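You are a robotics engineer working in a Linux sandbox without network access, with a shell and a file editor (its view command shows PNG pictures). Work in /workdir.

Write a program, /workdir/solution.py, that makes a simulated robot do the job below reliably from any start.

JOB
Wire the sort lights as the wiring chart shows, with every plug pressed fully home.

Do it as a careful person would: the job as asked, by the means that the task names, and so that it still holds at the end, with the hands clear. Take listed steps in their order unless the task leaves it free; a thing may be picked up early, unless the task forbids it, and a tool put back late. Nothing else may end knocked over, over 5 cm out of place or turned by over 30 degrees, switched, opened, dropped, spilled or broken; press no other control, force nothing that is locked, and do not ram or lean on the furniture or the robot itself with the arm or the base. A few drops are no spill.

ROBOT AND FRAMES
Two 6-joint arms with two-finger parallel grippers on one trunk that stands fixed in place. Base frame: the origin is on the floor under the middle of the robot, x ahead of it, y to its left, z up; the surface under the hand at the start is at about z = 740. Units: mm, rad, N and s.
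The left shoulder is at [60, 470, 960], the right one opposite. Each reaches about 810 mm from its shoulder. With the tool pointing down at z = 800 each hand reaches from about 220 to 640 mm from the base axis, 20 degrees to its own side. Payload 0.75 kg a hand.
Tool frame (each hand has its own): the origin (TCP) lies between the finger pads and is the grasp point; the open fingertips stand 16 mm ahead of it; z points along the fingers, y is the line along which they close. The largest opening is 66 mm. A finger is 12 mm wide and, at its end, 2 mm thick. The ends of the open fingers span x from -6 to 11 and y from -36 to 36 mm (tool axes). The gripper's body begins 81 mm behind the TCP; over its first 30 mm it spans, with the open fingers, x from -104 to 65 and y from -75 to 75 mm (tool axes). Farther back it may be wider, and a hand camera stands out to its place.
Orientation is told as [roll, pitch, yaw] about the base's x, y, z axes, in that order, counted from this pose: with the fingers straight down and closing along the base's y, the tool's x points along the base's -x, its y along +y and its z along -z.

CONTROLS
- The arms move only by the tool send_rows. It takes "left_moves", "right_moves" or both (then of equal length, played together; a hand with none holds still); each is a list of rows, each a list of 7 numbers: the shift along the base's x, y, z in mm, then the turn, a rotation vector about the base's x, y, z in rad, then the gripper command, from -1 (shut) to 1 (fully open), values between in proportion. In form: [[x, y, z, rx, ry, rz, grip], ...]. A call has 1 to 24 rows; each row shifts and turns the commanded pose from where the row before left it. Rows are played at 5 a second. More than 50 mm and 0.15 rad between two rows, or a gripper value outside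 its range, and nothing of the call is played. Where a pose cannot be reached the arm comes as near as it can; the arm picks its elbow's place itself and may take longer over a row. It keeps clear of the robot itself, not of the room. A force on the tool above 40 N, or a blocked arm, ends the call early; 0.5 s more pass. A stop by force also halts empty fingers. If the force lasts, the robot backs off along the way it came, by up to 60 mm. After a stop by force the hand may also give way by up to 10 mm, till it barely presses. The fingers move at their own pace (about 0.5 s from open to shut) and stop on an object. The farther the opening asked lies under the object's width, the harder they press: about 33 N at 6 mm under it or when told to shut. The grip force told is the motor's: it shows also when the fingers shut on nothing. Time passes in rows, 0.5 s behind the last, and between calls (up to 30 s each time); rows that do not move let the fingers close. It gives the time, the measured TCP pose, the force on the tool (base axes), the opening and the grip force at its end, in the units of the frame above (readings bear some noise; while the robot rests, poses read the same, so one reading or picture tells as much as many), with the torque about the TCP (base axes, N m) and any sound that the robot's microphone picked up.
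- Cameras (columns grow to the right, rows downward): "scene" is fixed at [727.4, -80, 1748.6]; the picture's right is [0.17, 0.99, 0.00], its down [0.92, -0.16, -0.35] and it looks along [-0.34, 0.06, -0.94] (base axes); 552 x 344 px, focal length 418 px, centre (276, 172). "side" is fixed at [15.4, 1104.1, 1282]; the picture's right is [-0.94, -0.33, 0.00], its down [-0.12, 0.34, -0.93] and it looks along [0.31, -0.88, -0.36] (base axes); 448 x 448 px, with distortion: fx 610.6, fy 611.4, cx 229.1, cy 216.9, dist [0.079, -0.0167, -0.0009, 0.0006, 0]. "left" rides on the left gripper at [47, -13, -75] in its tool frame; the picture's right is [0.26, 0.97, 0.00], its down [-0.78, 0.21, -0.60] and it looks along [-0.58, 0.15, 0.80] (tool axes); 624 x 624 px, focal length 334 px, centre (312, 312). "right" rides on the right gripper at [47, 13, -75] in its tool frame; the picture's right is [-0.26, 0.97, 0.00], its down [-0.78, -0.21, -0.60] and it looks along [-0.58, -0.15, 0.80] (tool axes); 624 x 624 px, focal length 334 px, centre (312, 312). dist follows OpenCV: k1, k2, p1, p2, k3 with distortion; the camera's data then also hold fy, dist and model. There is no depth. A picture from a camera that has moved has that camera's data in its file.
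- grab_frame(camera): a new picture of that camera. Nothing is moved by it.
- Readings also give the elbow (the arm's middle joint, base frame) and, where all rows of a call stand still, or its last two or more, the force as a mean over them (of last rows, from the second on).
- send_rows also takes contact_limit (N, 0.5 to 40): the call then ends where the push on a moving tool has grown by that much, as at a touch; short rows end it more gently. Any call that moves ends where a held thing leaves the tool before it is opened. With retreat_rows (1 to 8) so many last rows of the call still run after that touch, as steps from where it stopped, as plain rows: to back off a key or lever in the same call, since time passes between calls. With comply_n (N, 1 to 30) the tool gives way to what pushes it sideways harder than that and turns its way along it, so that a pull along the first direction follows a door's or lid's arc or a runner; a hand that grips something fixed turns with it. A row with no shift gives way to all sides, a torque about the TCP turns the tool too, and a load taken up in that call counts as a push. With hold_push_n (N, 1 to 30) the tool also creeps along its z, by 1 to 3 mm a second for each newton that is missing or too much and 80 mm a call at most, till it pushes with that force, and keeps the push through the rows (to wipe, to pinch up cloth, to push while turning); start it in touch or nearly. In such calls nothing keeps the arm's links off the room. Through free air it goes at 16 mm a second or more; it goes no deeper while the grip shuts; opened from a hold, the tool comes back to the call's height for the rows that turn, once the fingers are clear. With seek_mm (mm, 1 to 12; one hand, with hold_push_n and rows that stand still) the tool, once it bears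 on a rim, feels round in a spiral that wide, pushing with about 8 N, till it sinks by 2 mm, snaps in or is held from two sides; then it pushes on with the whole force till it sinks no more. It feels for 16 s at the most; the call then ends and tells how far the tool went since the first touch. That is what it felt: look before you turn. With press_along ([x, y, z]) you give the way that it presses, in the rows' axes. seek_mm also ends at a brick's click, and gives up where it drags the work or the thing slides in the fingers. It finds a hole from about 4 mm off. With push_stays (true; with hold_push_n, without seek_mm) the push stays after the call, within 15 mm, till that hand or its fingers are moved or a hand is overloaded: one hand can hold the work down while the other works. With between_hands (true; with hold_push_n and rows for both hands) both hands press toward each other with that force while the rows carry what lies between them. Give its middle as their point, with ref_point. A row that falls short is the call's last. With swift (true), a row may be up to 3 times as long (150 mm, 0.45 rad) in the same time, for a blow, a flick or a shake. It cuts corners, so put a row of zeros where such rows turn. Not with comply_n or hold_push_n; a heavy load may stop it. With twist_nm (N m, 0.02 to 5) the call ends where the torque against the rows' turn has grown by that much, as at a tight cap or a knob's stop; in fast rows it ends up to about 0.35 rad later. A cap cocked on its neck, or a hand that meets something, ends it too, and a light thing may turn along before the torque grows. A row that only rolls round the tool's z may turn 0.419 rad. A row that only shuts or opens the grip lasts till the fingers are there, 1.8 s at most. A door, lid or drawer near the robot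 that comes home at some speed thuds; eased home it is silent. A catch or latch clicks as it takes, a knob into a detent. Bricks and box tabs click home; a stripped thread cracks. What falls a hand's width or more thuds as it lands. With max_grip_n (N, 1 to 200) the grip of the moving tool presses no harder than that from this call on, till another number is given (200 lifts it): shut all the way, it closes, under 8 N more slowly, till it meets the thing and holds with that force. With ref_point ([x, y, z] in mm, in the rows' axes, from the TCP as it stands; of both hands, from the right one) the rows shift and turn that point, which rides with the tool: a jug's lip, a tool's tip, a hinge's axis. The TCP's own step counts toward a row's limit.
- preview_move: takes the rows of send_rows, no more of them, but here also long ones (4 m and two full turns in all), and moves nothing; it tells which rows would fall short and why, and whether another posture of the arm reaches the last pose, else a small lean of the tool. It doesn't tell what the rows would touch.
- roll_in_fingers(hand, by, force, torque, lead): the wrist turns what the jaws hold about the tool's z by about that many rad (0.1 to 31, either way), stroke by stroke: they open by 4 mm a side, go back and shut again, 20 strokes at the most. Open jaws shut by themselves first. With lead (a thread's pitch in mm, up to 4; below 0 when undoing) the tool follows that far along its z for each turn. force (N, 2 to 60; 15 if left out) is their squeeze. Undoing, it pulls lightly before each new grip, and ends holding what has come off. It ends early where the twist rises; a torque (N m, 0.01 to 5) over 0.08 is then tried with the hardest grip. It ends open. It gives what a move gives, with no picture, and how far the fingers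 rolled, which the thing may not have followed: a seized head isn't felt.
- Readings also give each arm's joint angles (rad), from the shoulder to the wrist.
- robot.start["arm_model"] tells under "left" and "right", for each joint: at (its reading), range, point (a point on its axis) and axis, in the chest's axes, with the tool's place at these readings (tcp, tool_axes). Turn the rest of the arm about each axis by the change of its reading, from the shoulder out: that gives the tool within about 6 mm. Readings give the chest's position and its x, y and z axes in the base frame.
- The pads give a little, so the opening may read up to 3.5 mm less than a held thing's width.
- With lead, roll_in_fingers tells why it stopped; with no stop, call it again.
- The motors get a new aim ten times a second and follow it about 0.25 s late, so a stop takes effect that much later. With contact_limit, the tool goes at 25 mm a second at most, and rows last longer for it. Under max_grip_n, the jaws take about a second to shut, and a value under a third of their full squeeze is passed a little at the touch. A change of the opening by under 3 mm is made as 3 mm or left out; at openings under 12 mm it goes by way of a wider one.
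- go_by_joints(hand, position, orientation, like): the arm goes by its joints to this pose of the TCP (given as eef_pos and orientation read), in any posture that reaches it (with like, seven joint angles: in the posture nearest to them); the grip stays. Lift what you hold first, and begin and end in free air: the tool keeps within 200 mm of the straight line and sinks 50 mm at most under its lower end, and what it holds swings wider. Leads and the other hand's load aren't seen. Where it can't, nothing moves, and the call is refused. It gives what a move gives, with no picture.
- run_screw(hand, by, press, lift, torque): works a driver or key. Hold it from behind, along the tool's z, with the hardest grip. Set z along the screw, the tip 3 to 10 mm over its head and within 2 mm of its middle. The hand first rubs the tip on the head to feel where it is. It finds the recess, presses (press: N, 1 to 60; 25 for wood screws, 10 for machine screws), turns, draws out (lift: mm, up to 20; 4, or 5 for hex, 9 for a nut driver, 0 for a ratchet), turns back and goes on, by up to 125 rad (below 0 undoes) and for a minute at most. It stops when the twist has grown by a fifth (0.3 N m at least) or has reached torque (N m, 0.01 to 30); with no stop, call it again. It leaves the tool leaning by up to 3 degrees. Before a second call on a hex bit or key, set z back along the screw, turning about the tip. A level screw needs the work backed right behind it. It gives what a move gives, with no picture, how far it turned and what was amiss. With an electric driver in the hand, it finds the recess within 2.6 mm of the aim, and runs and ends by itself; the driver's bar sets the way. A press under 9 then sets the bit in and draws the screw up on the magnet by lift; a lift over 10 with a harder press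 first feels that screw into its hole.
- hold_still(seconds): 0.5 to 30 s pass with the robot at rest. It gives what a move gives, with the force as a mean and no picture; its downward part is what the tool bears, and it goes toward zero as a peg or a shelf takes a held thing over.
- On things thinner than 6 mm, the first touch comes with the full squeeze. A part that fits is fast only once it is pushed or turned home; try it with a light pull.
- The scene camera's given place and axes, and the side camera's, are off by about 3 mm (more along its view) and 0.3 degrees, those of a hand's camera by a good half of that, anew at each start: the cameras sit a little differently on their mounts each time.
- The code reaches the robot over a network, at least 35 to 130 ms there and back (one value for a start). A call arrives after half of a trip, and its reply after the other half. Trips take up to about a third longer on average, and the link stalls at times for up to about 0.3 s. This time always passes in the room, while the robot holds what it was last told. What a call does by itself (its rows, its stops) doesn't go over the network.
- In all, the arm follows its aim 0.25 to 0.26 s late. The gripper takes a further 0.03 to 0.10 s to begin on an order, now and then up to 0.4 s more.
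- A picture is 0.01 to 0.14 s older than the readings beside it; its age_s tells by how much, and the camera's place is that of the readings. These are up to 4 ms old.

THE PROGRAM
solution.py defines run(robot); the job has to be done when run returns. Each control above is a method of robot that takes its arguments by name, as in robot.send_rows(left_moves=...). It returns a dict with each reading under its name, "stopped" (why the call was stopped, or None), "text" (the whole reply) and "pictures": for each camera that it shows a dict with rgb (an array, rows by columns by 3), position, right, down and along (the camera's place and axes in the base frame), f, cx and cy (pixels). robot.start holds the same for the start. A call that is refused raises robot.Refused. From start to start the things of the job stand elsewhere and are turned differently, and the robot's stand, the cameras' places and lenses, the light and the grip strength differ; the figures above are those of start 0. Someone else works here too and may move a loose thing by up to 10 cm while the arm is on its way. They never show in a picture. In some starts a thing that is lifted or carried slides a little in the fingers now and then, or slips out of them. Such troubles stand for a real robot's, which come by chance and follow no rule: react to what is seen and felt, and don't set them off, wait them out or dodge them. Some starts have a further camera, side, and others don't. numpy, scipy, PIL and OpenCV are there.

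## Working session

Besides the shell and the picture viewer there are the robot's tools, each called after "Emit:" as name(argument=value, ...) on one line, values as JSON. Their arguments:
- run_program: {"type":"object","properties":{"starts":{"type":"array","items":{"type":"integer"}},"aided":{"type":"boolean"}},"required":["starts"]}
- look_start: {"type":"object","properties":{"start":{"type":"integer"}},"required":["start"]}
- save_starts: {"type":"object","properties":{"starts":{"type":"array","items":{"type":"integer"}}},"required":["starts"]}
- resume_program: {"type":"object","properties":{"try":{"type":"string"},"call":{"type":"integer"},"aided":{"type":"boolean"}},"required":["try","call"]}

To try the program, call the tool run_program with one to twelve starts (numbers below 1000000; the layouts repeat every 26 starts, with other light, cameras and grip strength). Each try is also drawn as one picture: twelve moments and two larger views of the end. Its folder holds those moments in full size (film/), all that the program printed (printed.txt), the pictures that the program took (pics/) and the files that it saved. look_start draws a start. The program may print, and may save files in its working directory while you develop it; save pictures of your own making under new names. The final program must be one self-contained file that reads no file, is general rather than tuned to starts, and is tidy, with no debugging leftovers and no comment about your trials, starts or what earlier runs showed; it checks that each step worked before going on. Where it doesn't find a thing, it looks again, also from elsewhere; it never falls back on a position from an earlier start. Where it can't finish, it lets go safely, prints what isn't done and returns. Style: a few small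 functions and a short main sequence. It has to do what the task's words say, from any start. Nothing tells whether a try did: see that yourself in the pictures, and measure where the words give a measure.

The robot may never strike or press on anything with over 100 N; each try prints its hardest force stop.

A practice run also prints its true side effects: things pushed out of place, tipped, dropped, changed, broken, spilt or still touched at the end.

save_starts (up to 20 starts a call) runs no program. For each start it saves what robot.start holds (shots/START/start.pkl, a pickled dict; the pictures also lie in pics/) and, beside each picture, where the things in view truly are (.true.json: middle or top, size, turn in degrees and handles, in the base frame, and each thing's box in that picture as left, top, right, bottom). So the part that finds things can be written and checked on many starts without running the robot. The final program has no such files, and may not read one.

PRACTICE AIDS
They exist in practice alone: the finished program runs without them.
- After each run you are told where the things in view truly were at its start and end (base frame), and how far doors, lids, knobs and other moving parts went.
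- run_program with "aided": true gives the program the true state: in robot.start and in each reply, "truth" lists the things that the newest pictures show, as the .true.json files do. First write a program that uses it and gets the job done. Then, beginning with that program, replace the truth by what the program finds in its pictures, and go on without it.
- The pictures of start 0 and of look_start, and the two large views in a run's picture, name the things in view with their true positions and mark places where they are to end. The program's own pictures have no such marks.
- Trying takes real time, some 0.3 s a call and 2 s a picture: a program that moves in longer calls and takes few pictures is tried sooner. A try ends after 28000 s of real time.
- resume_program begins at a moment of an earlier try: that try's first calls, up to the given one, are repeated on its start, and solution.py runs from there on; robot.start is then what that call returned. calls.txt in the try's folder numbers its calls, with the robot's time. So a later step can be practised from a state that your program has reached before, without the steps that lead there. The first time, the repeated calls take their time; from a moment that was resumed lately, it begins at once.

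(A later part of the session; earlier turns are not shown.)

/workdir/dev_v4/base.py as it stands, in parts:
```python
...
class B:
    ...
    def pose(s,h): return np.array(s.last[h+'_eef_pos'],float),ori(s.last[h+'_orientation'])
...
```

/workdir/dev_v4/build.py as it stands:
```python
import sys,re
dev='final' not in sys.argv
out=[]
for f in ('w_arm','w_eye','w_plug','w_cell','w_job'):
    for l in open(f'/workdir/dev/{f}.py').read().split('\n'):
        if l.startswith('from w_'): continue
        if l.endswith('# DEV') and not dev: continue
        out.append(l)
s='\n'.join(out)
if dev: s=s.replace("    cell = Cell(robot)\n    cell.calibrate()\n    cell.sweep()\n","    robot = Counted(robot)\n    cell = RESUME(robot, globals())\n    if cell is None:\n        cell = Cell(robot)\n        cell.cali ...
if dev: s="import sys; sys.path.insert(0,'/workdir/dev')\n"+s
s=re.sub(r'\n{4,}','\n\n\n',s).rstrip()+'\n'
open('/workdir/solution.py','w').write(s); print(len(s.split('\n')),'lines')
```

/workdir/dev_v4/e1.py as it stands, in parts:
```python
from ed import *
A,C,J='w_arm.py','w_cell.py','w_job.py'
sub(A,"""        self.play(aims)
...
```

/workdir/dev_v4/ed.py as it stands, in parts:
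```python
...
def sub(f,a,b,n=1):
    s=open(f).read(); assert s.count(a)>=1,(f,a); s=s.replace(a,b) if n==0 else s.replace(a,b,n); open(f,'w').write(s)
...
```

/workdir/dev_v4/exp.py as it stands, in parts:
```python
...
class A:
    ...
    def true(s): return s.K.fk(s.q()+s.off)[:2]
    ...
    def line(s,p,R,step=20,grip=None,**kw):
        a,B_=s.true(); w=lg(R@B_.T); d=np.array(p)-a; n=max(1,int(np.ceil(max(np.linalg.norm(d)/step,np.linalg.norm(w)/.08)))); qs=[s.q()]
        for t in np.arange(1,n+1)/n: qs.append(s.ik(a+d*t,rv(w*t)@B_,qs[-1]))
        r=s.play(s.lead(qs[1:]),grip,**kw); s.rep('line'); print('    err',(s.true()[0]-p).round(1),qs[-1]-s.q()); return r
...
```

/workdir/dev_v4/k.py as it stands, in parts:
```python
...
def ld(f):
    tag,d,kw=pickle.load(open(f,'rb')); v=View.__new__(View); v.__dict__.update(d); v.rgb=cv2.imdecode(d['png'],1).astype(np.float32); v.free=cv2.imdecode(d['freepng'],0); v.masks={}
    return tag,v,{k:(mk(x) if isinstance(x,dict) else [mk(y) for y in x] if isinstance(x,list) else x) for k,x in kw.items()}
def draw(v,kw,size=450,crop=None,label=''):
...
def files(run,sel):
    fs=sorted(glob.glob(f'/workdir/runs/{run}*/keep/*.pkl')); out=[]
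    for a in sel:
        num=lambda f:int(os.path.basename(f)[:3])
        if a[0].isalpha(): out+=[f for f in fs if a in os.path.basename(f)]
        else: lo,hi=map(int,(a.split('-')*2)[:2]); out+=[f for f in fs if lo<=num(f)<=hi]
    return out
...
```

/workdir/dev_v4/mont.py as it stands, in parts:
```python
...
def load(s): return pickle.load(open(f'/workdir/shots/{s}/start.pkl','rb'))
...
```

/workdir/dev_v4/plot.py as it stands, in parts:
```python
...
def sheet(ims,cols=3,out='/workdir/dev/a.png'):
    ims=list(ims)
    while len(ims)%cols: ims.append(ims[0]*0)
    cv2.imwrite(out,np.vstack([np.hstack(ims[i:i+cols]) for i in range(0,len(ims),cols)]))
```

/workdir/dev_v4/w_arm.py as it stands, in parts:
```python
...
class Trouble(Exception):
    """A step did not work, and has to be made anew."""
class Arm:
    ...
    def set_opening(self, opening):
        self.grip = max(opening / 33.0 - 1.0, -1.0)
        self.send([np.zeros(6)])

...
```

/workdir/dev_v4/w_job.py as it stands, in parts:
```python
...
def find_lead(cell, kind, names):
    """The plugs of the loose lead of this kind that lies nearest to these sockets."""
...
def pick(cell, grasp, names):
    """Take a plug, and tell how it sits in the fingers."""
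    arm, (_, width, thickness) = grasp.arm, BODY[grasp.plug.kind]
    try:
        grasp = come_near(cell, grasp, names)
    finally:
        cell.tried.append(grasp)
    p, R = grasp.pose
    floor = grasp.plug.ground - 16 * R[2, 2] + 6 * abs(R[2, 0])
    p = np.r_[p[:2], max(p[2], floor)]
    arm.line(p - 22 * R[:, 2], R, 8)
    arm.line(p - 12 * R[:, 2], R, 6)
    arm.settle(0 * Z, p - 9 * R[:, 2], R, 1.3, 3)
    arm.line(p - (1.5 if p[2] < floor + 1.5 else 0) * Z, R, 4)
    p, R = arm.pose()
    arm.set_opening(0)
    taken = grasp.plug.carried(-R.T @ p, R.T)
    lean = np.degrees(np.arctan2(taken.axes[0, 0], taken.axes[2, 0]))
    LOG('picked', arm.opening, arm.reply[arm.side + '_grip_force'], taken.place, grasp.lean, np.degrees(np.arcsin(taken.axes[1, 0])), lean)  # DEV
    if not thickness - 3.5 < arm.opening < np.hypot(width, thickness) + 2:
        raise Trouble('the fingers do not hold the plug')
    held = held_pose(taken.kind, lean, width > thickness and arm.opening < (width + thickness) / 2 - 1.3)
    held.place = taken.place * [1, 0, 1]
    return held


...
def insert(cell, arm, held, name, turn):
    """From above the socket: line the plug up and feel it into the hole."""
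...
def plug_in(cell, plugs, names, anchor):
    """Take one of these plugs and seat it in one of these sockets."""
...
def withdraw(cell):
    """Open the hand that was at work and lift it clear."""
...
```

View /workdir/dev/a.png

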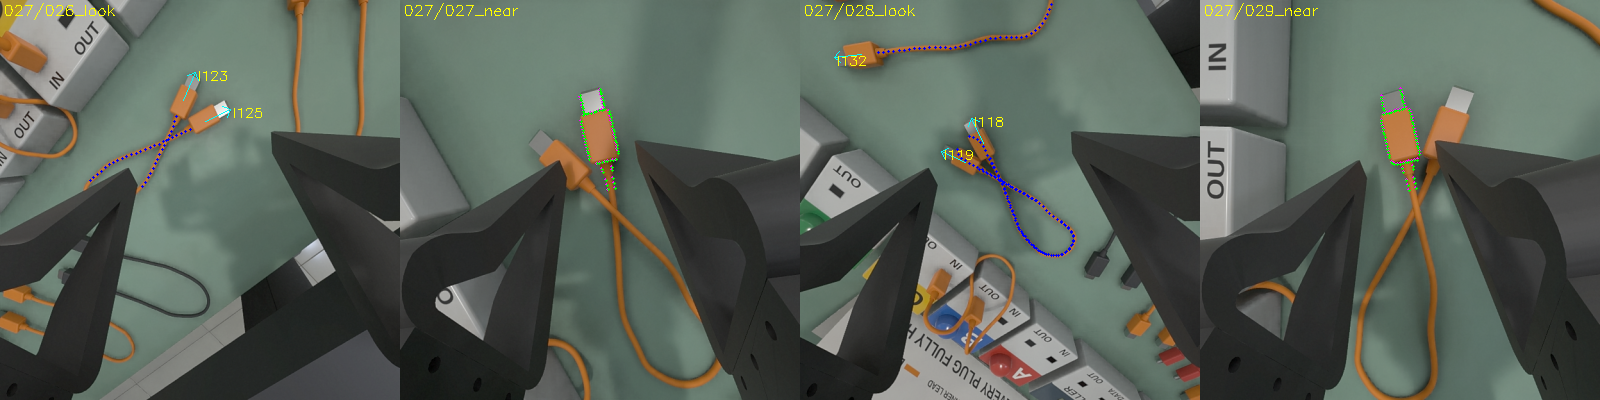

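```bash
cd /workdir && python3 - <<'E'
import sys; sys.path.insert(0,'dev')
from k import *
ims=[]
for run,sel in (('027_start18',['93-96','126']),('027_start33',['72-73']),('027_start19',['50-51']),('027_start21',['61-62']),('027_start19',['69'])):
    for f in files(run,sel):
        tag,v,kw=ld(f); ims.append(draw(v,kw,400,None,run[-2:]+'/'+os.path.basename(f)[:-4]))
sheet(ims,4)
E
grep -a "KEEP 73 near" -A10 runs/027_start33/log.txt | cut -c1-170;  grep -a "KEEP 62 near" -A12 runs/027_start21/log.txt | cut -c1-170; grep -a "KEEP 69 near" -A14 runs/027_start19/log.txt | cut -c1-170
```

```text
KEEP 73 near
near 0.80 [384.6 -36.4 747.7] [-157.1 1.6 -1.9] was [382.2 -35.5 749.1] [-156.1 3.0 -4.2]
follow right 3 [394.3 -32.3 778.5] [0.87 1.03 0.82 0.15 1.39 0.52] [0.001 0.013 -0.008 -0.004 0.009 0.002] 665.80
follow right 1 [392.9 -32.9 768.6] [0.87 1.04 0.84 0.15 1.37 0.52] [-0.000 -0.007 0.009 -0.004 0.001 -0.002] 666.60
  settle [0.47 -1.04 4.60]
  settle [1.00 1.59 4.04]
  settle [1.00 1.48 3.71]
follow right 4 [391.3 -33.5 755.2] [0.87 1.06 0.85 0.15 1.34 0.52] [-0.002 -0.021 -0.008 0.002 0.018 -0.004] 670.40
TROUBLE the arm has not arrived
CHECK 579 step 672.40
jump right [357.0 -56.3 927.3] [0.93 0.51 1.27 0.04 1.25 0.49] [-0.001 0.006 -0.006 -0.004 0.009 0.001] 674.10
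KEEP 62 near
near 0.83 [436.7 196.4 749.9] [135.4 4.6 0.1] was [436.5 197.5 748.1] [136.3 1.7 4.2]
follow left 2 [447.4 185.8 779.5] [0.65 0.89 1.13 -0.05 1.41 -0.12] [0.000 0.006 -0.005 0.000 0.007 -0.005] 473.50
follow left 2 [445.3 187.9 769.9] [0.64 0.90 1.15 -0.05 1.38 -0.12] [0.003 0.001 0.000 -0.002 0.003 0.002] 474.50
  settle [0.10 -0.28 2.49]
  settle [-0.30 -0.39 1.69]
  settle [0.09 -0.38 1.49]
follow left 3 [442.7 190.4 757.0] [0.64 0.91 1.18 -0.05 1.34 -0.12] [0.002 -0.019 -0.006 -0.001 0.015 -0.001] 477.20
TROUBLE the arm has not arrived
CHECK 411 step 479.10
jump left [465.9 184.8 931.8] [0.60 0.75 0.87 0.01 1.78 0.08] [0.001 0.005 0.000 0.001 0.002 -0.006] 480.40
  row 126 165 1.03 [-0.41 -0.11 0.53] [0.028 0.145 -0.041]
KEEP 63 look
KEEP 69 near
near 0.73 [498.5 35.3 752.1] [-73.9 -14.0 -2.4] was [500.0 36.6 747.0] [-71.3 -1.9 -5.9]
follow left 3 [491.3 60.4 772.8] [0.60 0.83 1.49 1.27 0.50 1.43] [0.001 -0.006 0.000 -0.010 0.003 0.005] 637.10
follow left 2 [493.2 53.7 765.6] [0.61 0.86 1.45 1.26 0.50 1.44] [-0.003 -0.006 0.009 0.017 0.001 -0.014] 638.10
  settle [-0.66 3.07 4.41]
  settle [0.35 0.57 0.73]
TROUBLE stopped in row 3 (left hand): the force on the tool passed its limit at 43 N (the readings are from after the stop); the commanded pose is now the measured one
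CHECK 542 step 642.30
jump left [476.5 66.0 929.3] [0.61 0.48 1.52 0.81 0.66 0.81] [-0.003 0.003 0.002 0.008 0.001 -0.004] 644.00
jump left [463.1 58.0 1001.1] [0.68 0.37 1.41 0.48 0.77 0.05] [-0.000 0.004 0.000 -0.002 0.008 0.004] 645.40
jump left [449.9 50.0 1004.9] [0.78 0.39 1.32 0.16 0.88 -0.70] [-0.001 -0.002 0.004 -0.001 0.005 0.002] 646.80
jump left [438.9 43.2 958.8] [0.87 0.49 1.27 -0.11 0.97 -1.34] [-0.001 -0.003 0.002 0.002 0.004 -0.003] 648.10
jump left [427.8 36.5 886.6] [0.98 0.67 1.21 -0.39 1.06 -1.97] [-0.002 -0.001 0.002 0.001 0.003 0.004] 649.40
  row 33 103 0.48 [-0.07 -0.53 -0.13] [-0.087 -0.025 -0.021]
KEEP 70 look
```

View /workdir/dev/a.png

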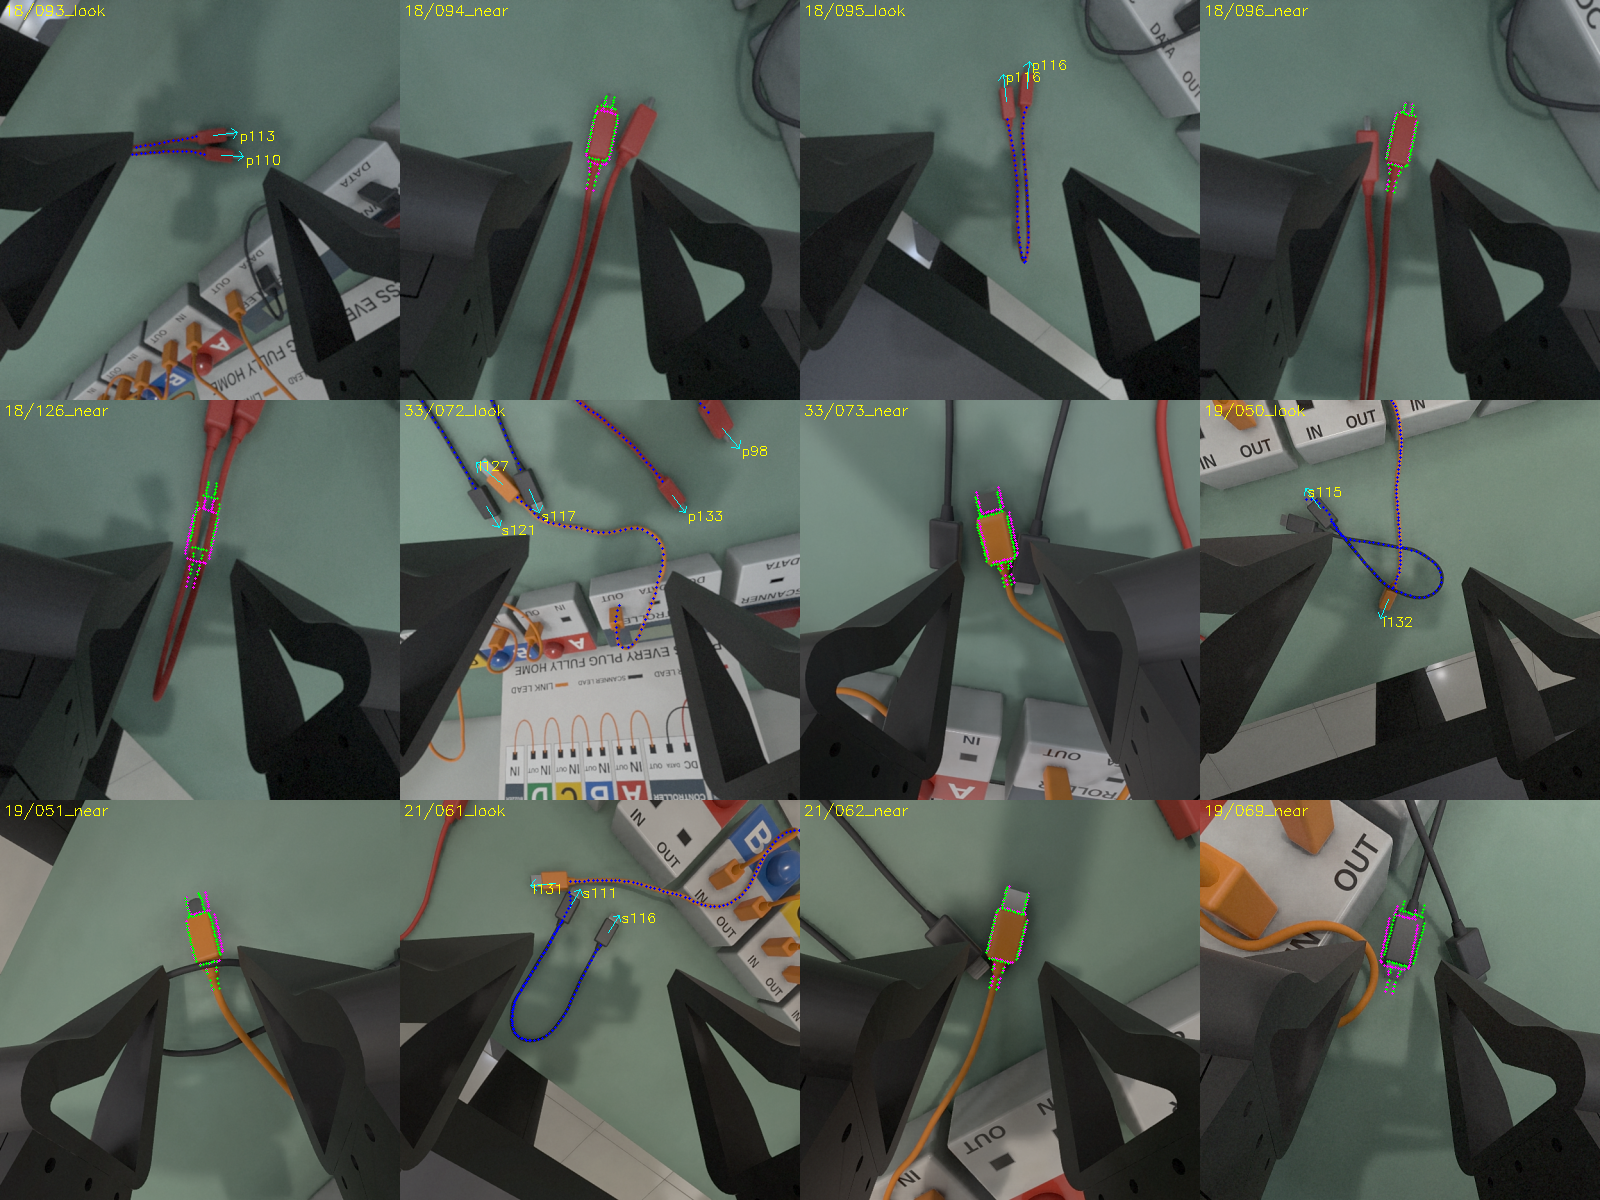

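```bash
cd /workdir && cat > dev/st4.py <<'E'
import sys,glob,re,numpy as np
rows=[]
for pat in sys.argv[1:]:
  for r in sorted(glob.glob(f'/workdir/runs/{pat}*')):
    L=open(r+'/log.txt',errors='ignore').read().split('\n')
    for i,l in enumerate(L):
        if l.startswith('picked'):
            v=np.array(re.findall(r'\[([^\]]*)\]',l)[0].split(),float); t=l.split(']')[1].split(); lean=float(t[-1]); gl=float(t[0])
            a=np.radians(lean); along=np.array([np.sin(a),0,np.cos(a)]); down=np.array([-np.cos(a),0,np.sin(a)])
            e=v-(8.5*np.eye(3)[2]+20*along)
            nxt=next((m for m in L[i+1:] if m.startswith(('held','TROUBLE'))),'')
            res=next((m for m in L[i+1:] if m.startswith(('SEATED','TROUBLE'))),'')
            rows.append((e@down,e@along,e[1],gl,float(l.split()[1]),r[-11:],nxt[:48],res[:30]))
rows.sort()
d=np.array([r[0] for r in rows]); print(len(d),np.percentile(d,[1,10,50,90,95,99]).round(1))
for r in rows[-22:]: print('%.1f %.1f %.1f l%.0f op%.1f'%r[:5],*r[5:])
E
python3 dev/st4.py 026 027
```

```text
276 [-2.6 -1.   1.2  3.5  4.2  5.9]
3.7 0.4 1.9 l56 op16.8 027_start51 TROUBLE holding this hand cannot bring the plug  TROUBLE holding this hand cann
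3.8 3.7 -0.5 l56 op15.9 027_start19 held 0.47 [1.28 0.05 -1.12] [0.09 0.99 0.15] SEATED D IN 267.30
3.9 -1.9 -0.9 l60 op11.9 026_start11 held 0.36 [-0.87 0.39 1.21] [-0.03 0.01 -0.55] SEATED CONTROLLER DC 847.70
4.0 0.8 -0.6 l56 op17.2 026_start12 held 0.49 [-0.87 -1.91 2.93] [-0.71 1.68 -1.91] SEATED SCANNER DATA 1148.50
4.1 -1.0 -0.4 l56 op15.8 027_start20 held 0.44 [-0.36 -0.07 -0.41] [0.30 -0.20 0.55] SEATED C OUT 217.80
4.1 -1.3 0.0 l92 op16.9 026_start12 TROUBLE holding this hand cannot bring the plug  TROUBLE holding this hand cann
4.2 -1.9 -0.5 l56 op15.8 027_start20 held 0.42 [-0.67 0.19 -0.34] [-0.07 1.83 -0.86] SEATED D OUT 326.00
4.2 -2.2 -0.4 l52 op15.7 027_start51 held 0.41 [-1.33 0.37 -1.31] [-0.23 1.22 -0.69] SEATED D OUT 338.30
4.3 0.3 -0.1 l60 op16.8 027_start18 held 0.46 [0.31 0.49 1.46] [-0.23 0.35 -0.30] SEATED CONTROLLER DATA 689.70
4.3 -1.3 -1.2 l52 op11.8 027_start23 held 0.37 [-0.57 -0.08 0.51] [0.00 1.27 -0.20] SEATED CONTROLLER DC 1101.70
4.3 -0.7 0.7 l56 op15.8 027_start33 held 0.43 [0.30 0.65 -0.93] [-0.00 1.28 0.44] SEATED D OUT 337.80
4.4 -0.8 0.7 l60 op15.8 027_start33 held 0.51 [-0.51 0.60 -0.13] [-0.40 1.98 0.70] SEATED C OUT 208.20
4.5 0.7 -1.1 l68 op16.9 027_start23 held 0.47 [-1.09 -0.66 3.81] [-0.80 2.71 -0.85] SEATED SCANNER DATA 1041.90
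4.6 -3.9 1.2 l64 op15.9 026_start14 held 0.51 [-0.87 0.60 -1.18] [1.15 3.05 -0.33] SEATED D OUT 338.40
4.9 -1.1 -0.5 l56 op11.8 027_start24 held 0.44 [-0.50 -0.32 1.95] [-0.19 -0.74 0.35] SEATED CONTROLLER DC 830.30
4.9 0.5 -0.7 l64 op2.4 027_start18 TROUBLE the fingers do not hold the plug TROUBLE the fingers do not hol
5.1 -1.2 -1.0 l56 op12.0 027_start21 held 0.43 [-1.44 0.21 2.52] [-0.06 -0.72 -0.63] SEATED CONTROLLER DC 829.80
5.2 -0.7 0.3 l60 op16.9 027_start17 TROUBLE holding this hand cannot bring the plug  TROUBLE holding this hand cann
5.5 1.5 0.6 l76 op15.7 027_start51 held 0.43 [-0.38 0.13 -0.96] [1.59 3.25 0.67] SEATED B IN 546.90
6.9 1.9 -3.2 l60 op16.8 027_start51 held 0.54 [-0.25 0.75 3.43] [0.05 -0.96 -0.17] SEATED CONTROLLER DATA 806.20
8.7 4.5 -0.9 l60 op15.9 027_start21 held 0.59 [0.27 0.05 -1.18] [-1.19 -2.59 0.43] SEATED A OUT 521.90
9.7 3.0 -0.8 l60 op15.9 027_start23 held 0.50 [1.42 -1.18 0.37] [-0.03 3.03 -0.18] SEATED C OUT 537.90
```

```bash
cd /workdir/dev && cat ed.py && python3 - <<'E'
from ed import *
sub('w_job.py',"""    arm.line(p - (1.5 if p[2] < floor + 1.5 else 0) * Z, R, 4)
""","""    try:
        arm.line(p - (1.5 if p[2] < floor + 1.5 else 0) * Z, R, 4)
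    except Trouble:
        arm.set_opening(min(arm.opening + 30, 66))
        LOG('SPREAD', arm.opening, arm.pose()[0] - p, arm.reply[arm.side + '_force'])  # DEV
        raise Trouble('a finger has come down on something, and has tried to wipe it aside')
""")
E
python3 build.py; echo "027_start23 139" > resume.txt; cat > after.py <<'E'
for _ in range(4):
    try:
        plug_in(cell, find_lead(cell,'link',['C OUT','D IN']), ['C OUT','D IN'], None); break
    except Trouble as t:
        print(t); LOG('TROUBLE',t); withdraw(cell)
END=1
E
```

```text
import re
def sub(f,a,b,n=1):
    s=open(f).read(); assert s.count(a)>=1,(f,a); s=s.replace(a,b) if n==0 else s.replace(a,b,n); open(f,'w').write(s)
def func(f,name,new,indent=''):
    s=open(f).read()
    m=re.search(r'^'+indent+r'def '+name+r'\(.*?(?=^'+(indent+r'def |^class |^def ' if indent else r'def |^class |^[A-Z_]+ = ')+r'|\Z)',s,re.S|re.M); assert m,name
    tail=re.search(r'\n*\Z',m.group(0)).group(0)
    open(f,'w').write(s[:m.start()]+new.strip('\n')+tail+s[m.end():])
1461 lines
```

Emit:
resume_program(try="027_start23", call=139)

```text
start 23: the program ran to its end; ended at 270 s after 85 calls; force stops 0; side effects: none; picture: runs/028_start23/film.png
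truly, at the start (base frame, mm): power lead middle [289.0, 302.0, 743.0]; power plug middle [391.0, 329.0, 746.0], turned -89.0 degrees; power plug middle [392.0, 277.0, 746.0], turned -89.0 degrees; scanner lead middle [272.0, 35.0, 743.0]; scanner plug middle [350.0, 106.0, 746.0], turned -62.0 degrees; scanner plug middle [375.0, 60.0, 746.0], turned -62.0 degrees; link lead middle [302.0, 406.0, 743.0]; link plug middle [403.0, 441.0, 747.0], turned -85.0 degrees; link plug middle [408.0, 390.0, 747.0], turned -85.0 degrees; link lead middle [289.0, 164.0, 743.0]; link plug middle [371.0, 234.0, 747.0], turned -63.0 degrees; link plug middle [394.0, 187.0, 747.0], turned -63.0 degrees; link lead middle [278.0, -72.0, 744.0]; link plug middle [373.0, -9.0, 747.0], turned -67.0 degrees; link plug middle [376.0, -56.0, 747.0], turned -61.0 degrees; link lead middle [283.0, -132.0, 744.0]
truly, at the end (base frame, mm): power lead middle [289.0, 302.0, 743.0]; power plug middle [391.0, 329.0, 746.0], turned -89.0 degrees; power plug middle [392.0, 277.0, 746.0], turned -89.0 degrees; scanner lead middle [272.0, 35.0, 743.0]; scanner plug middle [350.0, 106.0, 746.0], turned -62.0 degrees; scanner plug middle [375.0, 60.0, 746.0], turned -62.0 degrees; link lead middle [302.0, 406.0, 743.0]; link plug middle [403.0, 441.0, 747.0], turned -85.0 degrees; link plug middle [408.0, 390.0, 747.0], turned -85.0 degrees; link lead middle [289.0, 164.0, 743.0]; link plug middle [371.0, 234.0, 747.0], turned -63.0 degrees; link plug middle [394.0, 187.0, 747.0], turned -63.0 degrees; link lead middle [489.0, -28.0, 797.0]; link plug middle [505.0, -74.0, 794.0], turned -90.0 degrees; link plug middle [505.0, -20.0, 794.0], turned 90.0 degrees; link lead middle [520.0, -113.0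, 806.0]
a finger has come down on something, and has tried to wipe it aside
```

```bash
cd /workdir && grep -a "SPREAD\|PLAN\|^near\|picked\|SEATED\|^look" runs/028_start23/log.txt | cut -c1-170; python3 dev/k.py -c 4 -s 400 028_start23 1-4
```

```text
look [365.3 -145.7 749.0] 0.96 ('l', 365, -147, -110, 1.25) ('l', 395, -146, -70, 1.22)
PLAN ['C OUT', 'D IN'] right 64 [367.0 -147.8 746.0] [-106.1 -2.4 -0.7] 0.84 0.31 [0.87 0.96 1.13 -0.11 1.49 -0.31] 4.40
near 0.83 [366.7 -147.1 748.8] [-106.2 -2.3 -0.0] was [367.0 -147.8 746.0] [-106.1 -2.4 -0.7]
SPREAD 63.80 [-5.1 9.3 10.6] [-2.6, 8.0, 19.3]
look [334.9 -147.2 749.0] 0.96 ('l', 366, -147, -110, 1.34) ('l', 399, -144, -70, 1.33) ('l', 389, -282, -40, 1.33)
PLAN ['C OUT', 'D IN'] right 56 [399.5 -145.8 747.2] [-72.0 -0.8 -0.3] 0.81 0.20 [0.95 0.97 1.16 -0.41 1.40 -0.72] 2.42
near 0.80 [399.4 -145.1 747.2] [-71.5 0.3 0.3] was [399.5 -145.8 747.2] [-72.0 -0.8 -0.3]
picked 15.80 32.80 [12.4 3.2 23.1] 56 0.10 55.94
SEATED C OUT 269.90
```

View /workdir/dev/a.png

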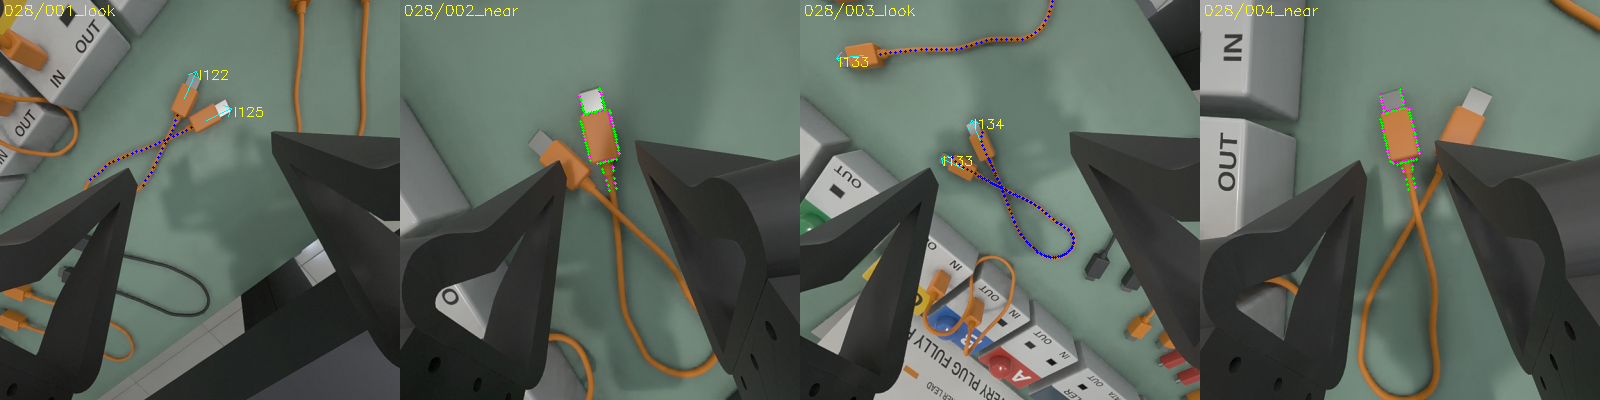

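```bash
cd /workdir && python3 -c "
import json; d=json.load(open('shots/0/pics/000_scene.true.json')); print(len(d)); 
for t in (d if isinstance(d,list) else d['things'])[:30]: print(str(t)[:170])" | head -32; cat > dev/st5.py <<'E'
import sys,glob,re,numpy as np
from collections import Counter
C=Counter(); G=[]; F=[]
for pat in sys.argv[1:]:
  for r in sorted(glob.glob(f'/workdir/runs/{pat}*')):
    snap=False; gaps=[]; final=False; force=[]
    for l in open(r+'/log.txt',errors='ignore'):
        if l.startswith('CHECK') and 'hover' in l: snap=False; gaps=[]; force=[]
        if l.startswith('CHECK') and 'final' in l: final=True
        if l.startswith(('  probe','  back')) and l.strip().endswith('True'): snap=True
        if l.startswith('  back'): force.append(l.split()[1])
        if l.startswith('standing'):
            v=re.findall(r'\[([^\]]*)\]',l)[0].split(); gaps.append(float(v[2]))
            if final: F.append((float(v[2]),r[-11:],l[9:].strip()[:70]))
        if l.startswith('AGAIN'): print(r[-11:],l.strip(),gaps[-1])
        if l.startswith('SEATED'):
            kind='power' if ' DC' in l else 'scanner' if 'DATA' in l else 'link'; C[kind,snap,len(gaps)-1]+=1; G.append(gaps[-1])
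            if not snap or gaps[-1]>1: print(r[-11:],l.strip(),snap,gaps,force[-1:])
print(sorted(C.items())); print(np.percentile(G,[0,5,50,95,100])); print(np.percentile([f[0] for f in F],[0,5,50,95,100]))
E
python3 dev/st5.py 026 027
```

```text
2
{'name': 'power lead', 'centre': [345.0, 251.0, 743.0], 'corners': [[284.0, 242.0, 742.0], [421.0, 214.0, 746.0], [428.0, 266.0, 746.0], [288.0, 278.0, 742.0]], 'top_z': 
{'name': 'power plug', 'centre': [450.0, 263.0, 746.0], 'size': [13.0, 13.0, 48.0], 'yaw': -98.0, 'tilt': 90, 'foot_top_z': [740.0, 753.0], 'box': [386, 178, 393, 196]}
{'name': 'power plug', 'centre': [443.0, 211.0, 746.0], 'size': [13.0, 13.0, 48.0], 'yaw': -98.0, 'tilt': 90, 'foot_top_z': [740.0, 753.0], 'box': [365, 179, 372, 197]}
{'name': 'scanner lead', 'centre': [327.0, -27.0, 743.0], 'corners': [[265.0, -17.0, 742.0], [271.0, -52.0, 742.0], [411.0, -41.0, 746.0], [404.0, 10.0, 746.0]], 'top_z':
{'name': 'scanner plug', 'centre': [425.0, 13.0, 746.0], 'size': [18.0, 13.0, 47.0], 'yaw': -82.0, 'tilt': 90, 'foot_top_z': [740.0, 753.0], 'box': [285, 185, 295, 203]}
{'name': 'scanner plug', 'centre': [432.0, -39.0, 746.0], 'size': [18.0, 13.0, 47.0], 'yaw': -82.0, 'tilt': 90, 'foot_top_z': [740.0, 753.0], 'box': [265, 191, 275, 209]}
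{'name': 'link lead', 'centre': [302.0, 339.0, 743.0], 'corners': [[238.0, 329.0, 742.0], [380.0, 304.0, 747.0], [386.0, 356.0, 747.0], [242.0, 369.0, 742.0]], 'top_z': 7
{'name': 'link plug', 'centre': [408.0, 353.0, 747.0], 'size': [17.0, 14.0, 49.0], 'yaw': -96.0, 'tilt': 90, 'foot_top_z': [740.0, 754.0], 'box': [415, 157, 424, 176]}
{'name': 'link plug', 'centre': [403.0, 302.0, 747.0], 'size': [17.0, 14.0, 49.0], 'yaw': -96.0, 'tilt': 90, 'foot_top_z': [740.0, 754.0], 'box': [395, 158, 404, 177]}
{'name': 'link lead', 'centre': [323.0, 94.0, 743.0], 'corners': [[256.0, 104.0, 742.0], [265.0, 66.0, 742.0], [408.0, 84.0, 747.0], [398.0, 135.0, 747.0]], 'top_z': 747.
{'name': 'link plug', 'centre': [420.0, 139.0, 747.0], 'size': [17.0, 14.0, 49.0], 'yaw': -79.0, 'tilt': 90, 'foot_top_z': [740.0, 754.0], 'box': [333, 175, 345, 193]}
{'name': 'link plug', 'centre': [430.0, 88.0, 747.0], 'size': [17.0, 14.0, 49.0], 'yaw': -79.0, 'tilt': 90, 'foot_top_z': [740.0, 754.0], 'box': [314, 182, 326, 201]}
{'name': 'link lead', 'centre': [288.0, -156.0, 745.0], 'corners': [[222.0, -153.0, 741.0], [237.0, -193.0, 741.0], [374.0, -159.0, 752.0], [358.0, -103.0, 747.0]], 'top_
{'name': 'link plug', 'centre': [379.0, -95.0, 747.0], 'size': [17.0, 14.0, 49.0], 'yaw': -70.0, 'tilt': 90, 'foot_top_z': [740.0, 754.0], 'box': [239, 175, 251, 193]}
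{'name': 'link plug', 'centre': [395.0, -153.0, 750.0], 'size': [17.0, 14.0, 49.0], 'yaw': -72.0, 'tilt': 85, 'foot_top_z': [740.0, 760.0], 'box': [217, 184, 229, 202]}
{'name': 'link lead', 'centre': [366.0, -184.0, 743.0], 'corners': [[303.0, -178.0, 742.0], [434.0, -237.0, 747.0], [451.0, -188.0, 747.0], [315.0, -140.0, 742.0]], 'top_
026_start11 AGAIN BUZZER IN 1.57
026_start11 AGAIN CONTROLLER OUT 1.75
026_start11 AGAIN CONTROLLER DATA 1.88
026_start11 AGAIN CONTROLLER DC 1.54
026_start11 AGAIN SCANNER DATA 3.0
026_start12 AGAIN D OUT 4.39
026_start12 AGAIN CONTROLLER DATA 1.96
026_start12 AGAIN CONTROLLER DC 1.79
026_start12 AGAIN SCANNER DATA 2.33
026_start12 AGAIN POWER DC 2.97
026_start14 AGAIN A OUT 1.74
026_start14 AGAIN SCANNER DATA 2.92
026_start15 AGAIN SCANNER DATA 2.27
026_start15 AGAIN POWER DC 3.74
026_start16 AGAIN SCANNER DATA 2.31
027_start17 AGAIN BUZZER IN 1.7
027_start17 AGAIN C OUT 1.72
027_start17 AGAIN SCANNER DATA 2.24
027_start18 AGAIN SCANNER DATA 2.36
027_start18 AGAIN POWER DC 12.1
027_start19 SEATED CONTROLLER DC 970.30 False [3.34, 0.74] ['28']
027_start19 AGAIN A OUT 1.52
027_start19 AGAIN CONTROLLER OUT 3.52
027_start19 AGAIN SCANNER DATA 1.62
027_start19 AGAIN POWER DC 3.31
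027_start21 AGAIN SCANNER DATA 2.17
027_start22 SEATED C OUT 251.70 False [5.2, 2.95, 3.16, 3.0] ['26']
027_start22 SEATED D IN 373.60 True [5.5, 1.54, 2.75, 1.69] ['22']
027_start22 AGAIN C OUT 4.26
027_start22 AGAIN A OUT 1.57
027_start22 AGAIN A IN 2.32
027_start22 AGAIN CONTROLLER OUT 4.15
027_start22 AGAIN CONTROLLER DATA 3.08
027_start22 AGAIN CONTROLLER DC 4.69
027_start22 AGAIN SCANNER DATA 5.2
027_start22 AGAIN POWER DC 10.9
027_start23 AGAIN B IN 2.22
027_start23 AGAIN SCANNER DATA 1.99
027_start23 AGAIN POWER DC 2.12
027_start24 AGAIN CONTROLLER OUT 2.24
027_start24 AGAIN SCANNER DATA 1.53
027_start33 SEATED B IN 556.20 True [2.94, 2.13, 2.41, 2.17] ['24']
027_start33 AGAIN B IN 2.54
027_start33 AGAIN A OUT 1.62
027_start33 AGAIN SCANNER DATA 2.73
027_start51 AGAIN SCANNER DATA 2.03
027_start51 AGAIN POWER DC 1.74
[(('link', False, 3), 1), (('link', True, 1), 153), (('link', True, 2), 4), (('link', True, 3), 3), (('power', False, 1), 1), (('power', True, 1), 30), (('power', True, 2), 1), (('scanner', True, 1), 33), (('scanner', True, 2), 2)]
[-1.98  -1.399 -0.27   0.495  3.   ]
[-2.37  -1.12   0.57   2.987 12.1  ]
```

```bash
cd /workdir && show(){ awk -v pat="$2" '/CHECK.*hover/{buf=""} {buf=buf"\n"$0} $0~pat{print buf; exit}' runs/$1/log.txt | grep -a "probe\|back\|standing\|SEATED\|TROUBLE\|KEEP\|^held" | cut -c1-150; }; show 027_start19 "SEATED CONTROLLER DC"; echo; show 027_start22 "SEATED C OUT"; echo; grep -a -A60 "AGAIN C OUT" runs/027_start22/log.txt | grep -a "back\|standing\|KEEP\|AGAIN" | head -24| cut -c1-150
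```

```text
KEEP 96 held
held 0.43 [-0.64 0.15 0.90] [0.081 0.128 -0.113]
  probe [0.000 0.000 0.000] 6 [-1.09 -0.82 -1.62] [-0.187 0.260 0.119] [0.6, 0.7, 5.2] False
  probe [0.000 0.000 0.000] 11 [-1.03 -0.66 -3.49] [-0.49 0.55 0.11] [7.2, -2.3, 8.0] False
  probe [0.000 0.000 0.000] 14 [-1.2 -0.9 -5.1] [-0.81 0.57 0.16] [5.7, -1.6, 14.3] False
  probe [0.000 0.000 0.000] 17 [-1.4 -0.9 -5.5] [-0.97 0.76 0.23] [5.0, 0.2, 16.7] False
  probe [0.000 0.000 0.000] 19 [-1.5 -0.9 -6.1] [-1.28 0.85 0.34] [3.9, 0.7, 20.3] False
KEEP 97 stand
standing CONTROLLER DC 0.64 1.00 [-0.06 -0.14 3.34] [-1.17 0.35 2.08]
CHECK 798 back 952.50
  back 7 [-0.15 -0.77 0.56] [-2.9, 1.4, 10.2] 7.80 False
  back 13 [-0.63 -0.58 -0.23] [-1.5, 2.6, 17.2] 7.80 False
  back 18 [-1.86 -0.53 -2.07] [2.1, -0.8, 21.5] 7.80 False
  back 22 [-1.89 -0.66 -1.97] [-0.4, 1.5, 24.7] 7.80 False
  back 24 [-1.87 -0.52 -2.04] [1.5, -0.5, 28.4] 7.80 False
  back 26 [-1.79 -0.68 -2.15] [2.3, 0.7, 30.2] 7.80 False
  back 28 [-1.66 -0.49 -2.36] [0.2, 0.1, 34.6] 7.80 False
KEEP 98 stand
standing CONTROLLER DC 0.64 1.00 [-0.51 0.76 0.74] [2.90 -0.21 2.38]
SEATED CONTROLLER DC 970.30

KEEP 30 held
held 0.57 [2.35 -0.07 -1.03] [0.87 4.67 1.64]
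  probe [0.000 0.000 0.000] 6 [0.11 -0.77 -2.19] [0.14 0.29 -0.35] [-2.2, -2.7, 10.1] False
  probe [0.000 0.000 0.000] 11 [-0.4 -0.6 -6.9] [0.41 0.81 -0.51] [0.3, -1.6, 12.7] False
  probe [0.000 0.000 0.000] 14 [-0.3 -0.7 -7.1] [0.48 0.83 -0.67] [-4.8, -5.8, 20.8] False
  probe [0.000 0.000 0.000] 17 [-0.3 -0.8 -7.2] [0.43 0.91 -0.71] [-4.3, -5.3, 21.4] False
  probe [0.000 0.000 0.000] 19 [-0.2 -0.8 -8.2] [0.80 1.23 -0.78] [-2.2, -4.8, 24.3] False
KEEP 31 stand
standing C OUT 0.58 1.00 [-0.1 -0.3 5.2] [2.76 0.04 -1.72]
CHECK 173 back 209.10
  back 7 [0.59 0.04 -0.73] [-2.3, -0.6, 9.9] 8.20 False
  back 13 [0.65 -0.30 -1.51] [0.3, -1.4, 15.7] 8.20 False
  back 18 [0.41 -0.44 -1.61] [-0.7, -2.0, 23.3] 8.20 False
  back 22 [0.48 -0.39 -2.19] [0.9, -1.7, 25.2] 8.60 False
  back 24 [0.54 -0.55 -2.29] [4.0, -0.1, 29.3] 8.60 False
  back 26 [0.55 -0.58 -2.47] [2.0, 0.3, 34.3] 8.20 False
KEEP 32 stand
standing C OUT 0.51 1.00 [0.01 -0.68 2.95] [1.86 0.66 -2.45]
CHECK 188 back 223.20
  back 7 [-0.288 0.001 -0.094] [1.3, 1.4, 9.8] 8.60 False
  back 13 [-0.250 -0.226 -0.186] [0.5, -1.1, 16.9] 8.60 False
  back 18 [-0.19 -0.47 -0.28] [0.0, -0.9, 24.5] 9.00 False
  back 22 [-0.27 -0.65 -0.47] [0.6, -1.5, 29.1] 9.00 False
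  back 24 [-0.17 -0.54 -0.45] [-0.4, 0.6, 33.7] 9.00 False
KEEP 33 stand
standing C OUT 0.53 1.00 [-0.62 -0.54 3.16] [2.16 -1.01 -2.36]
CHECK 203 back 237.50
  back 7 [0.59 0.03 0.11] [0.3, -0.5, 7.1] 8.20 False
  back 13 [0.79 -0.36 -0.30] [-0.6, 0.0, 17.7] 8.20 False
  back 18 [0.56 -0.65 -0.38] [0.9, 0.2, 24.8] 8.20 False
  back 22 [0.46 -0.56 -0.38] [0.2, -3.0, 27.4] 8.20 False
  back 24 [0.54 -0.57 -0.46] [5.1, 0.8, 29.8] 8.20 False
  back 26 [0.52 -0.64 -0.56] [4.2, 2.1, 33.3] 8.20 False
KEEP 34 stand
standing C OUT 0.46 1.00 [-0.68 -0.72 3.00] [3.01 -1.29 -2.66]
SEATED C OUT 251.70

AGAIN C OUT
KEEP 115 stand
standing C OUT 0.50 1.00 [0.14 -0.76 4.02] [4.87 0.85 -2.70]
CHECK 914 back 1016.10
  back 7 [-0.99 -0.12 -0.82] [-1.7, -1.4, 11.1] 8.60 False
  back 13 [-1.34 0.10 -1.23] [-2.4, -1.2, 17.1] 8.60 False
  back 18 [-2.98 0.13 -4.81] [-2.0, -1.5, 20.3] 8.60 True
  back 22 [-3.5 0.7 -5.2] [-1.2, 0.1, 30.0] 8.60 True
  back 24 [-3.7 1.2 -5.3] [-4.8, -3.4, 32.7] 8.20 True
KEEP 116 stand
standing C OUT 0.61 1.00 [-0.23 -0.48 -0.63] [1.53 -0.58 0.20]
KEEP 117 stand
standing C IN 0.71 1.00 [0.46 -0.04 0.13] [-1.65 1.10 0.52]
KEEP 118 stand
standing B OUT 0.73 1.00 [0.34 -0.08 0.08] [-0.84 -0.98 -2.37]
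KEEP 119 stand
standing B IN 0.66 1.00 [0.162 0.144 0.273] [-0.54 0.30 -0.26]
KEEP 120 stand
standing A OUT 0.57 1.00 [0.64 3.34 1.57] [-1.20 -0.42 -0.47]
AGAIN A OUT
KEEP 121 stand
standing A OUT 0.54 1.00 [-0.10 1.14 -0.84] [-0.49 1.00 -0.50]
CHECK 938 back 1051.50
  back 7 [1.08 0.72 -0.13] [-5.1, 9.1, 12.4] 8.20 False
```

```bash
cd /workdir && sed -n '/CHECK.*final/,$p' runs/027_start22/log.txt | grep -a "KEEP\|standing\|AGAIN\|  row\|^socket" | cut -c1-130 | tail -n 62 | grep -av "^socket" | paste -sd' ' | sed 's/KEEP/\nKEEP/g' | cut -c1-230
```

```text
  row 51 167 5.78 [0.27 -0.48 1.23] [-0.35 0.10 -0.23] 
KEEP 121 stand standing A OUT 0.54 1.00 [-0.10 1.14 -0.84] [-0.49 1.00 -0.50]   row 51 165 6.37 [0.56 -0.68 1.22] [-0.38 0.01 -0.18] 
KEEP 122 stand standing A OUT 0.52 1.00 [-0.05 1.70 -2.35] [0.77 0.56 0.45] 
KEEP 123 stand standing A IN 0.66 1.00 [0.22 2.95 2.32] [0.07 0.24 1.58] AGAIN A IN   row 47 165 4.62 [-0.49 -0.64 1.15] [-0.280 0.063 -0.128] 
KEEP 124 stand standing A IN 0.60 1.00 [0.08 1.28 -0.41] [-0.76 0.84 0.37]   row 38 152 4.30 [0.19 -0.70 1.14] [-0.242 0.020 -0.180] 
KEEP 125 stand standing A IN 0.53 1.00 [-0.49 1.38 -1.01] [-0.31 -0.67 -0.71] 
KEEP 126 stand standing CONTROLLER OUT 0.60 1.00 [-1.34 2.48 4.15] [0.27 -0.57 1.59] AGAIN CONTROLLER OUT   row 39 150 1.33 [-0.34 -0.31 0.54] [-0.059 0.171 0.035] 
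KEEP 127 stand standing CONTROLLER OUT 0.62 1.00 [-0.03 0.78 0.35] [-1.61 0.17 -0.33]   row 39 141 2.26 [-0.47 -0.39 0.95] [-0.056 0.136 0.034] 
KEEP 128 stand standing CONTROLLER OUT 0.57 1.00 [-0.46 0.71 -1.26] [-0.37 -0.73 0.38]   row 62 169 10.02 [-1.47 -1.06 0.15] [-0.01 0.54 -0.19] 
KEEP 129 stand standing CONTROLLER DATA 0.73 0.96 [1.23 2.54 3.08] [0.65 0.74 0.78] AGAIN CONTROLLER DATA   row 40 139 3.90 [-0.73 -0.65 0.65] [-0.094 0.287 -0.145] 
KEEP 130 stand standing CONTROLLER DATA 0.58 0.90 [0.32 0.60 -0.76] [-2.00 0.24 0.77]   row 33 127 0.64 [-0.147 -0.142 0.021] [0.030 0.169 -0.061] 
KEEP 131 stand standing CONTROLLER DATA 0.73 0.95 [-1.03 0.57 0.98] [-1.15 -2.35 0.86] 
KEEP 132 stand standing CONTROLLER DC 0.66 1.00 [-0.33 1.68 4.69] [0.86 -1.32 -0.79] AGAIN CONTROLLER DC   row 51 141 2.95 [-0.34 0.72 0.49] [0.084 0.217 0.205] 
KEEP 133 stand standing CONTROLLER DC 0.67 1.00 [-0.09 -0.68 0.25] [-1.27 -0.40 -0.49]   row 35 127 2.48 [-0.24 0.70 0.44] [0.225 0.053 0.164] 
KEEP 134 stand standing CONTROLLER DC 0.60 1.00 [-0.21 -0.63 -0.53] [-1.73 -0.61 0.30] 
KEEP 135 stand standing SCANNER DATA 0.54 0.77 [-1.1 -0.5 5.2] [-0.24 -2.88 0.30] AGAIN SCANNER DATA   row 37 117 4.66 [-0.92 0.75 0.44] [0.240 0.193 0.194] 
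KEEP 136 stand standing SCANNER DATA 0.43 0.80 [0.69 -1.92 -2.37] [1.57 1.69 -1.06]   row 38 101 7.08 [-0.26 1.36 -0.16] [0.38 0.18 0.25] 
KEEP 137 stand standing SCANNER DATA 0.55 0.77 [-1.05 -2.40 0.86] [0.86 -2.63 -0.15]   row 11 69 3.10 [-0.45 0.76 -0.69] [0.297 0.087 -0.001] 
KEEP 138 stand standing POWER DC 0.72 0.99 [0.9 -0.9 10.9] [0.05 2.61 0.29] AGAIN POWER DC   row 26 74 1.98 [0.29 -0.00 -0.49] [0.137 0.251 -0.023] 
KEEP 139 stand standing POWER DC 0.51 1.00 [0.02 -2.68 1.29] [0.156 -0.039 0.013]   row 20 54 5.94 [-0.27 1.28 -0.51] [0.39 0.13 0.11] 
KEEP 140 stand standing POWER DC 0.53 1.00 [-0.59 -3.12 0.67] [1.49 -1.57 0.63]
```

```bash
cd /workdir && python3 dev/k.py -c 3 -s 520 027_start22 114 119 126 129 135 138; sed -n '/CHECK.*final/,$p' runs/027_start22/log.txt | grep -a "KEEP\|standing\|AGAIN\|  row" | cut -c1-130 | head -22 | paste -sd' ' | sed 's/KEEP/\nKEEP/g' | cut -c1-230
```

```text
  row 78 158 1.49 [0.70 0.56 0.40] [0.086 0.158 0.011] 
KEEP 111 stand standing BUZZER IN 0.67 1.00 [-0.125 -0.205 0.108] [0.23 -0.84 -0.12] 
KEEP 112 stand standing D OUT 0.74 1.00 [0.27 -0.10 0.40] [-0.85 0.12 -1.21] 
KEEP 113 stand standing D IN 0.64 1.00 [0.01 0.08 0.58] [0.97 0.09 1.07]   row 90 204 2.70 [0.88 0.39 0.67] [0.008 0.140 0.211] 
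KEEP 114 stand standing C OUT 0.61 1.00 [-0.41 -0.24 4.26] [0.99 -0.93 -3.81] AGAIN C OUT   row 69 164 1.49 [-0.10 0.36 0.67] [0.108 0.144 0.064] 
KEEP 115 stand standing C OUT 0.50 1.00 [0.14 -0.76 4.02] [4.87 0.85 -2.70]   row 65 164 1.23 [0.26 0.26 0.70] [0.037 0.117 0.063] 
KEEP 116 stand standing C OUT 0.61 1.00 [-0.23 -0.48 -0.63] [1.53 -0.58 0.20] 
KEEP 117 stand standing C IN 0.71 1.00 [0.46 -0.04 0.13] [-1.65 1.10 0.52] 
KEEP 118 stand standing B OUT 0.73 1.00 [0.34 -0.08 0.08] [-0.84 -0.98 -2.37] 
KEEP 119 stand
```

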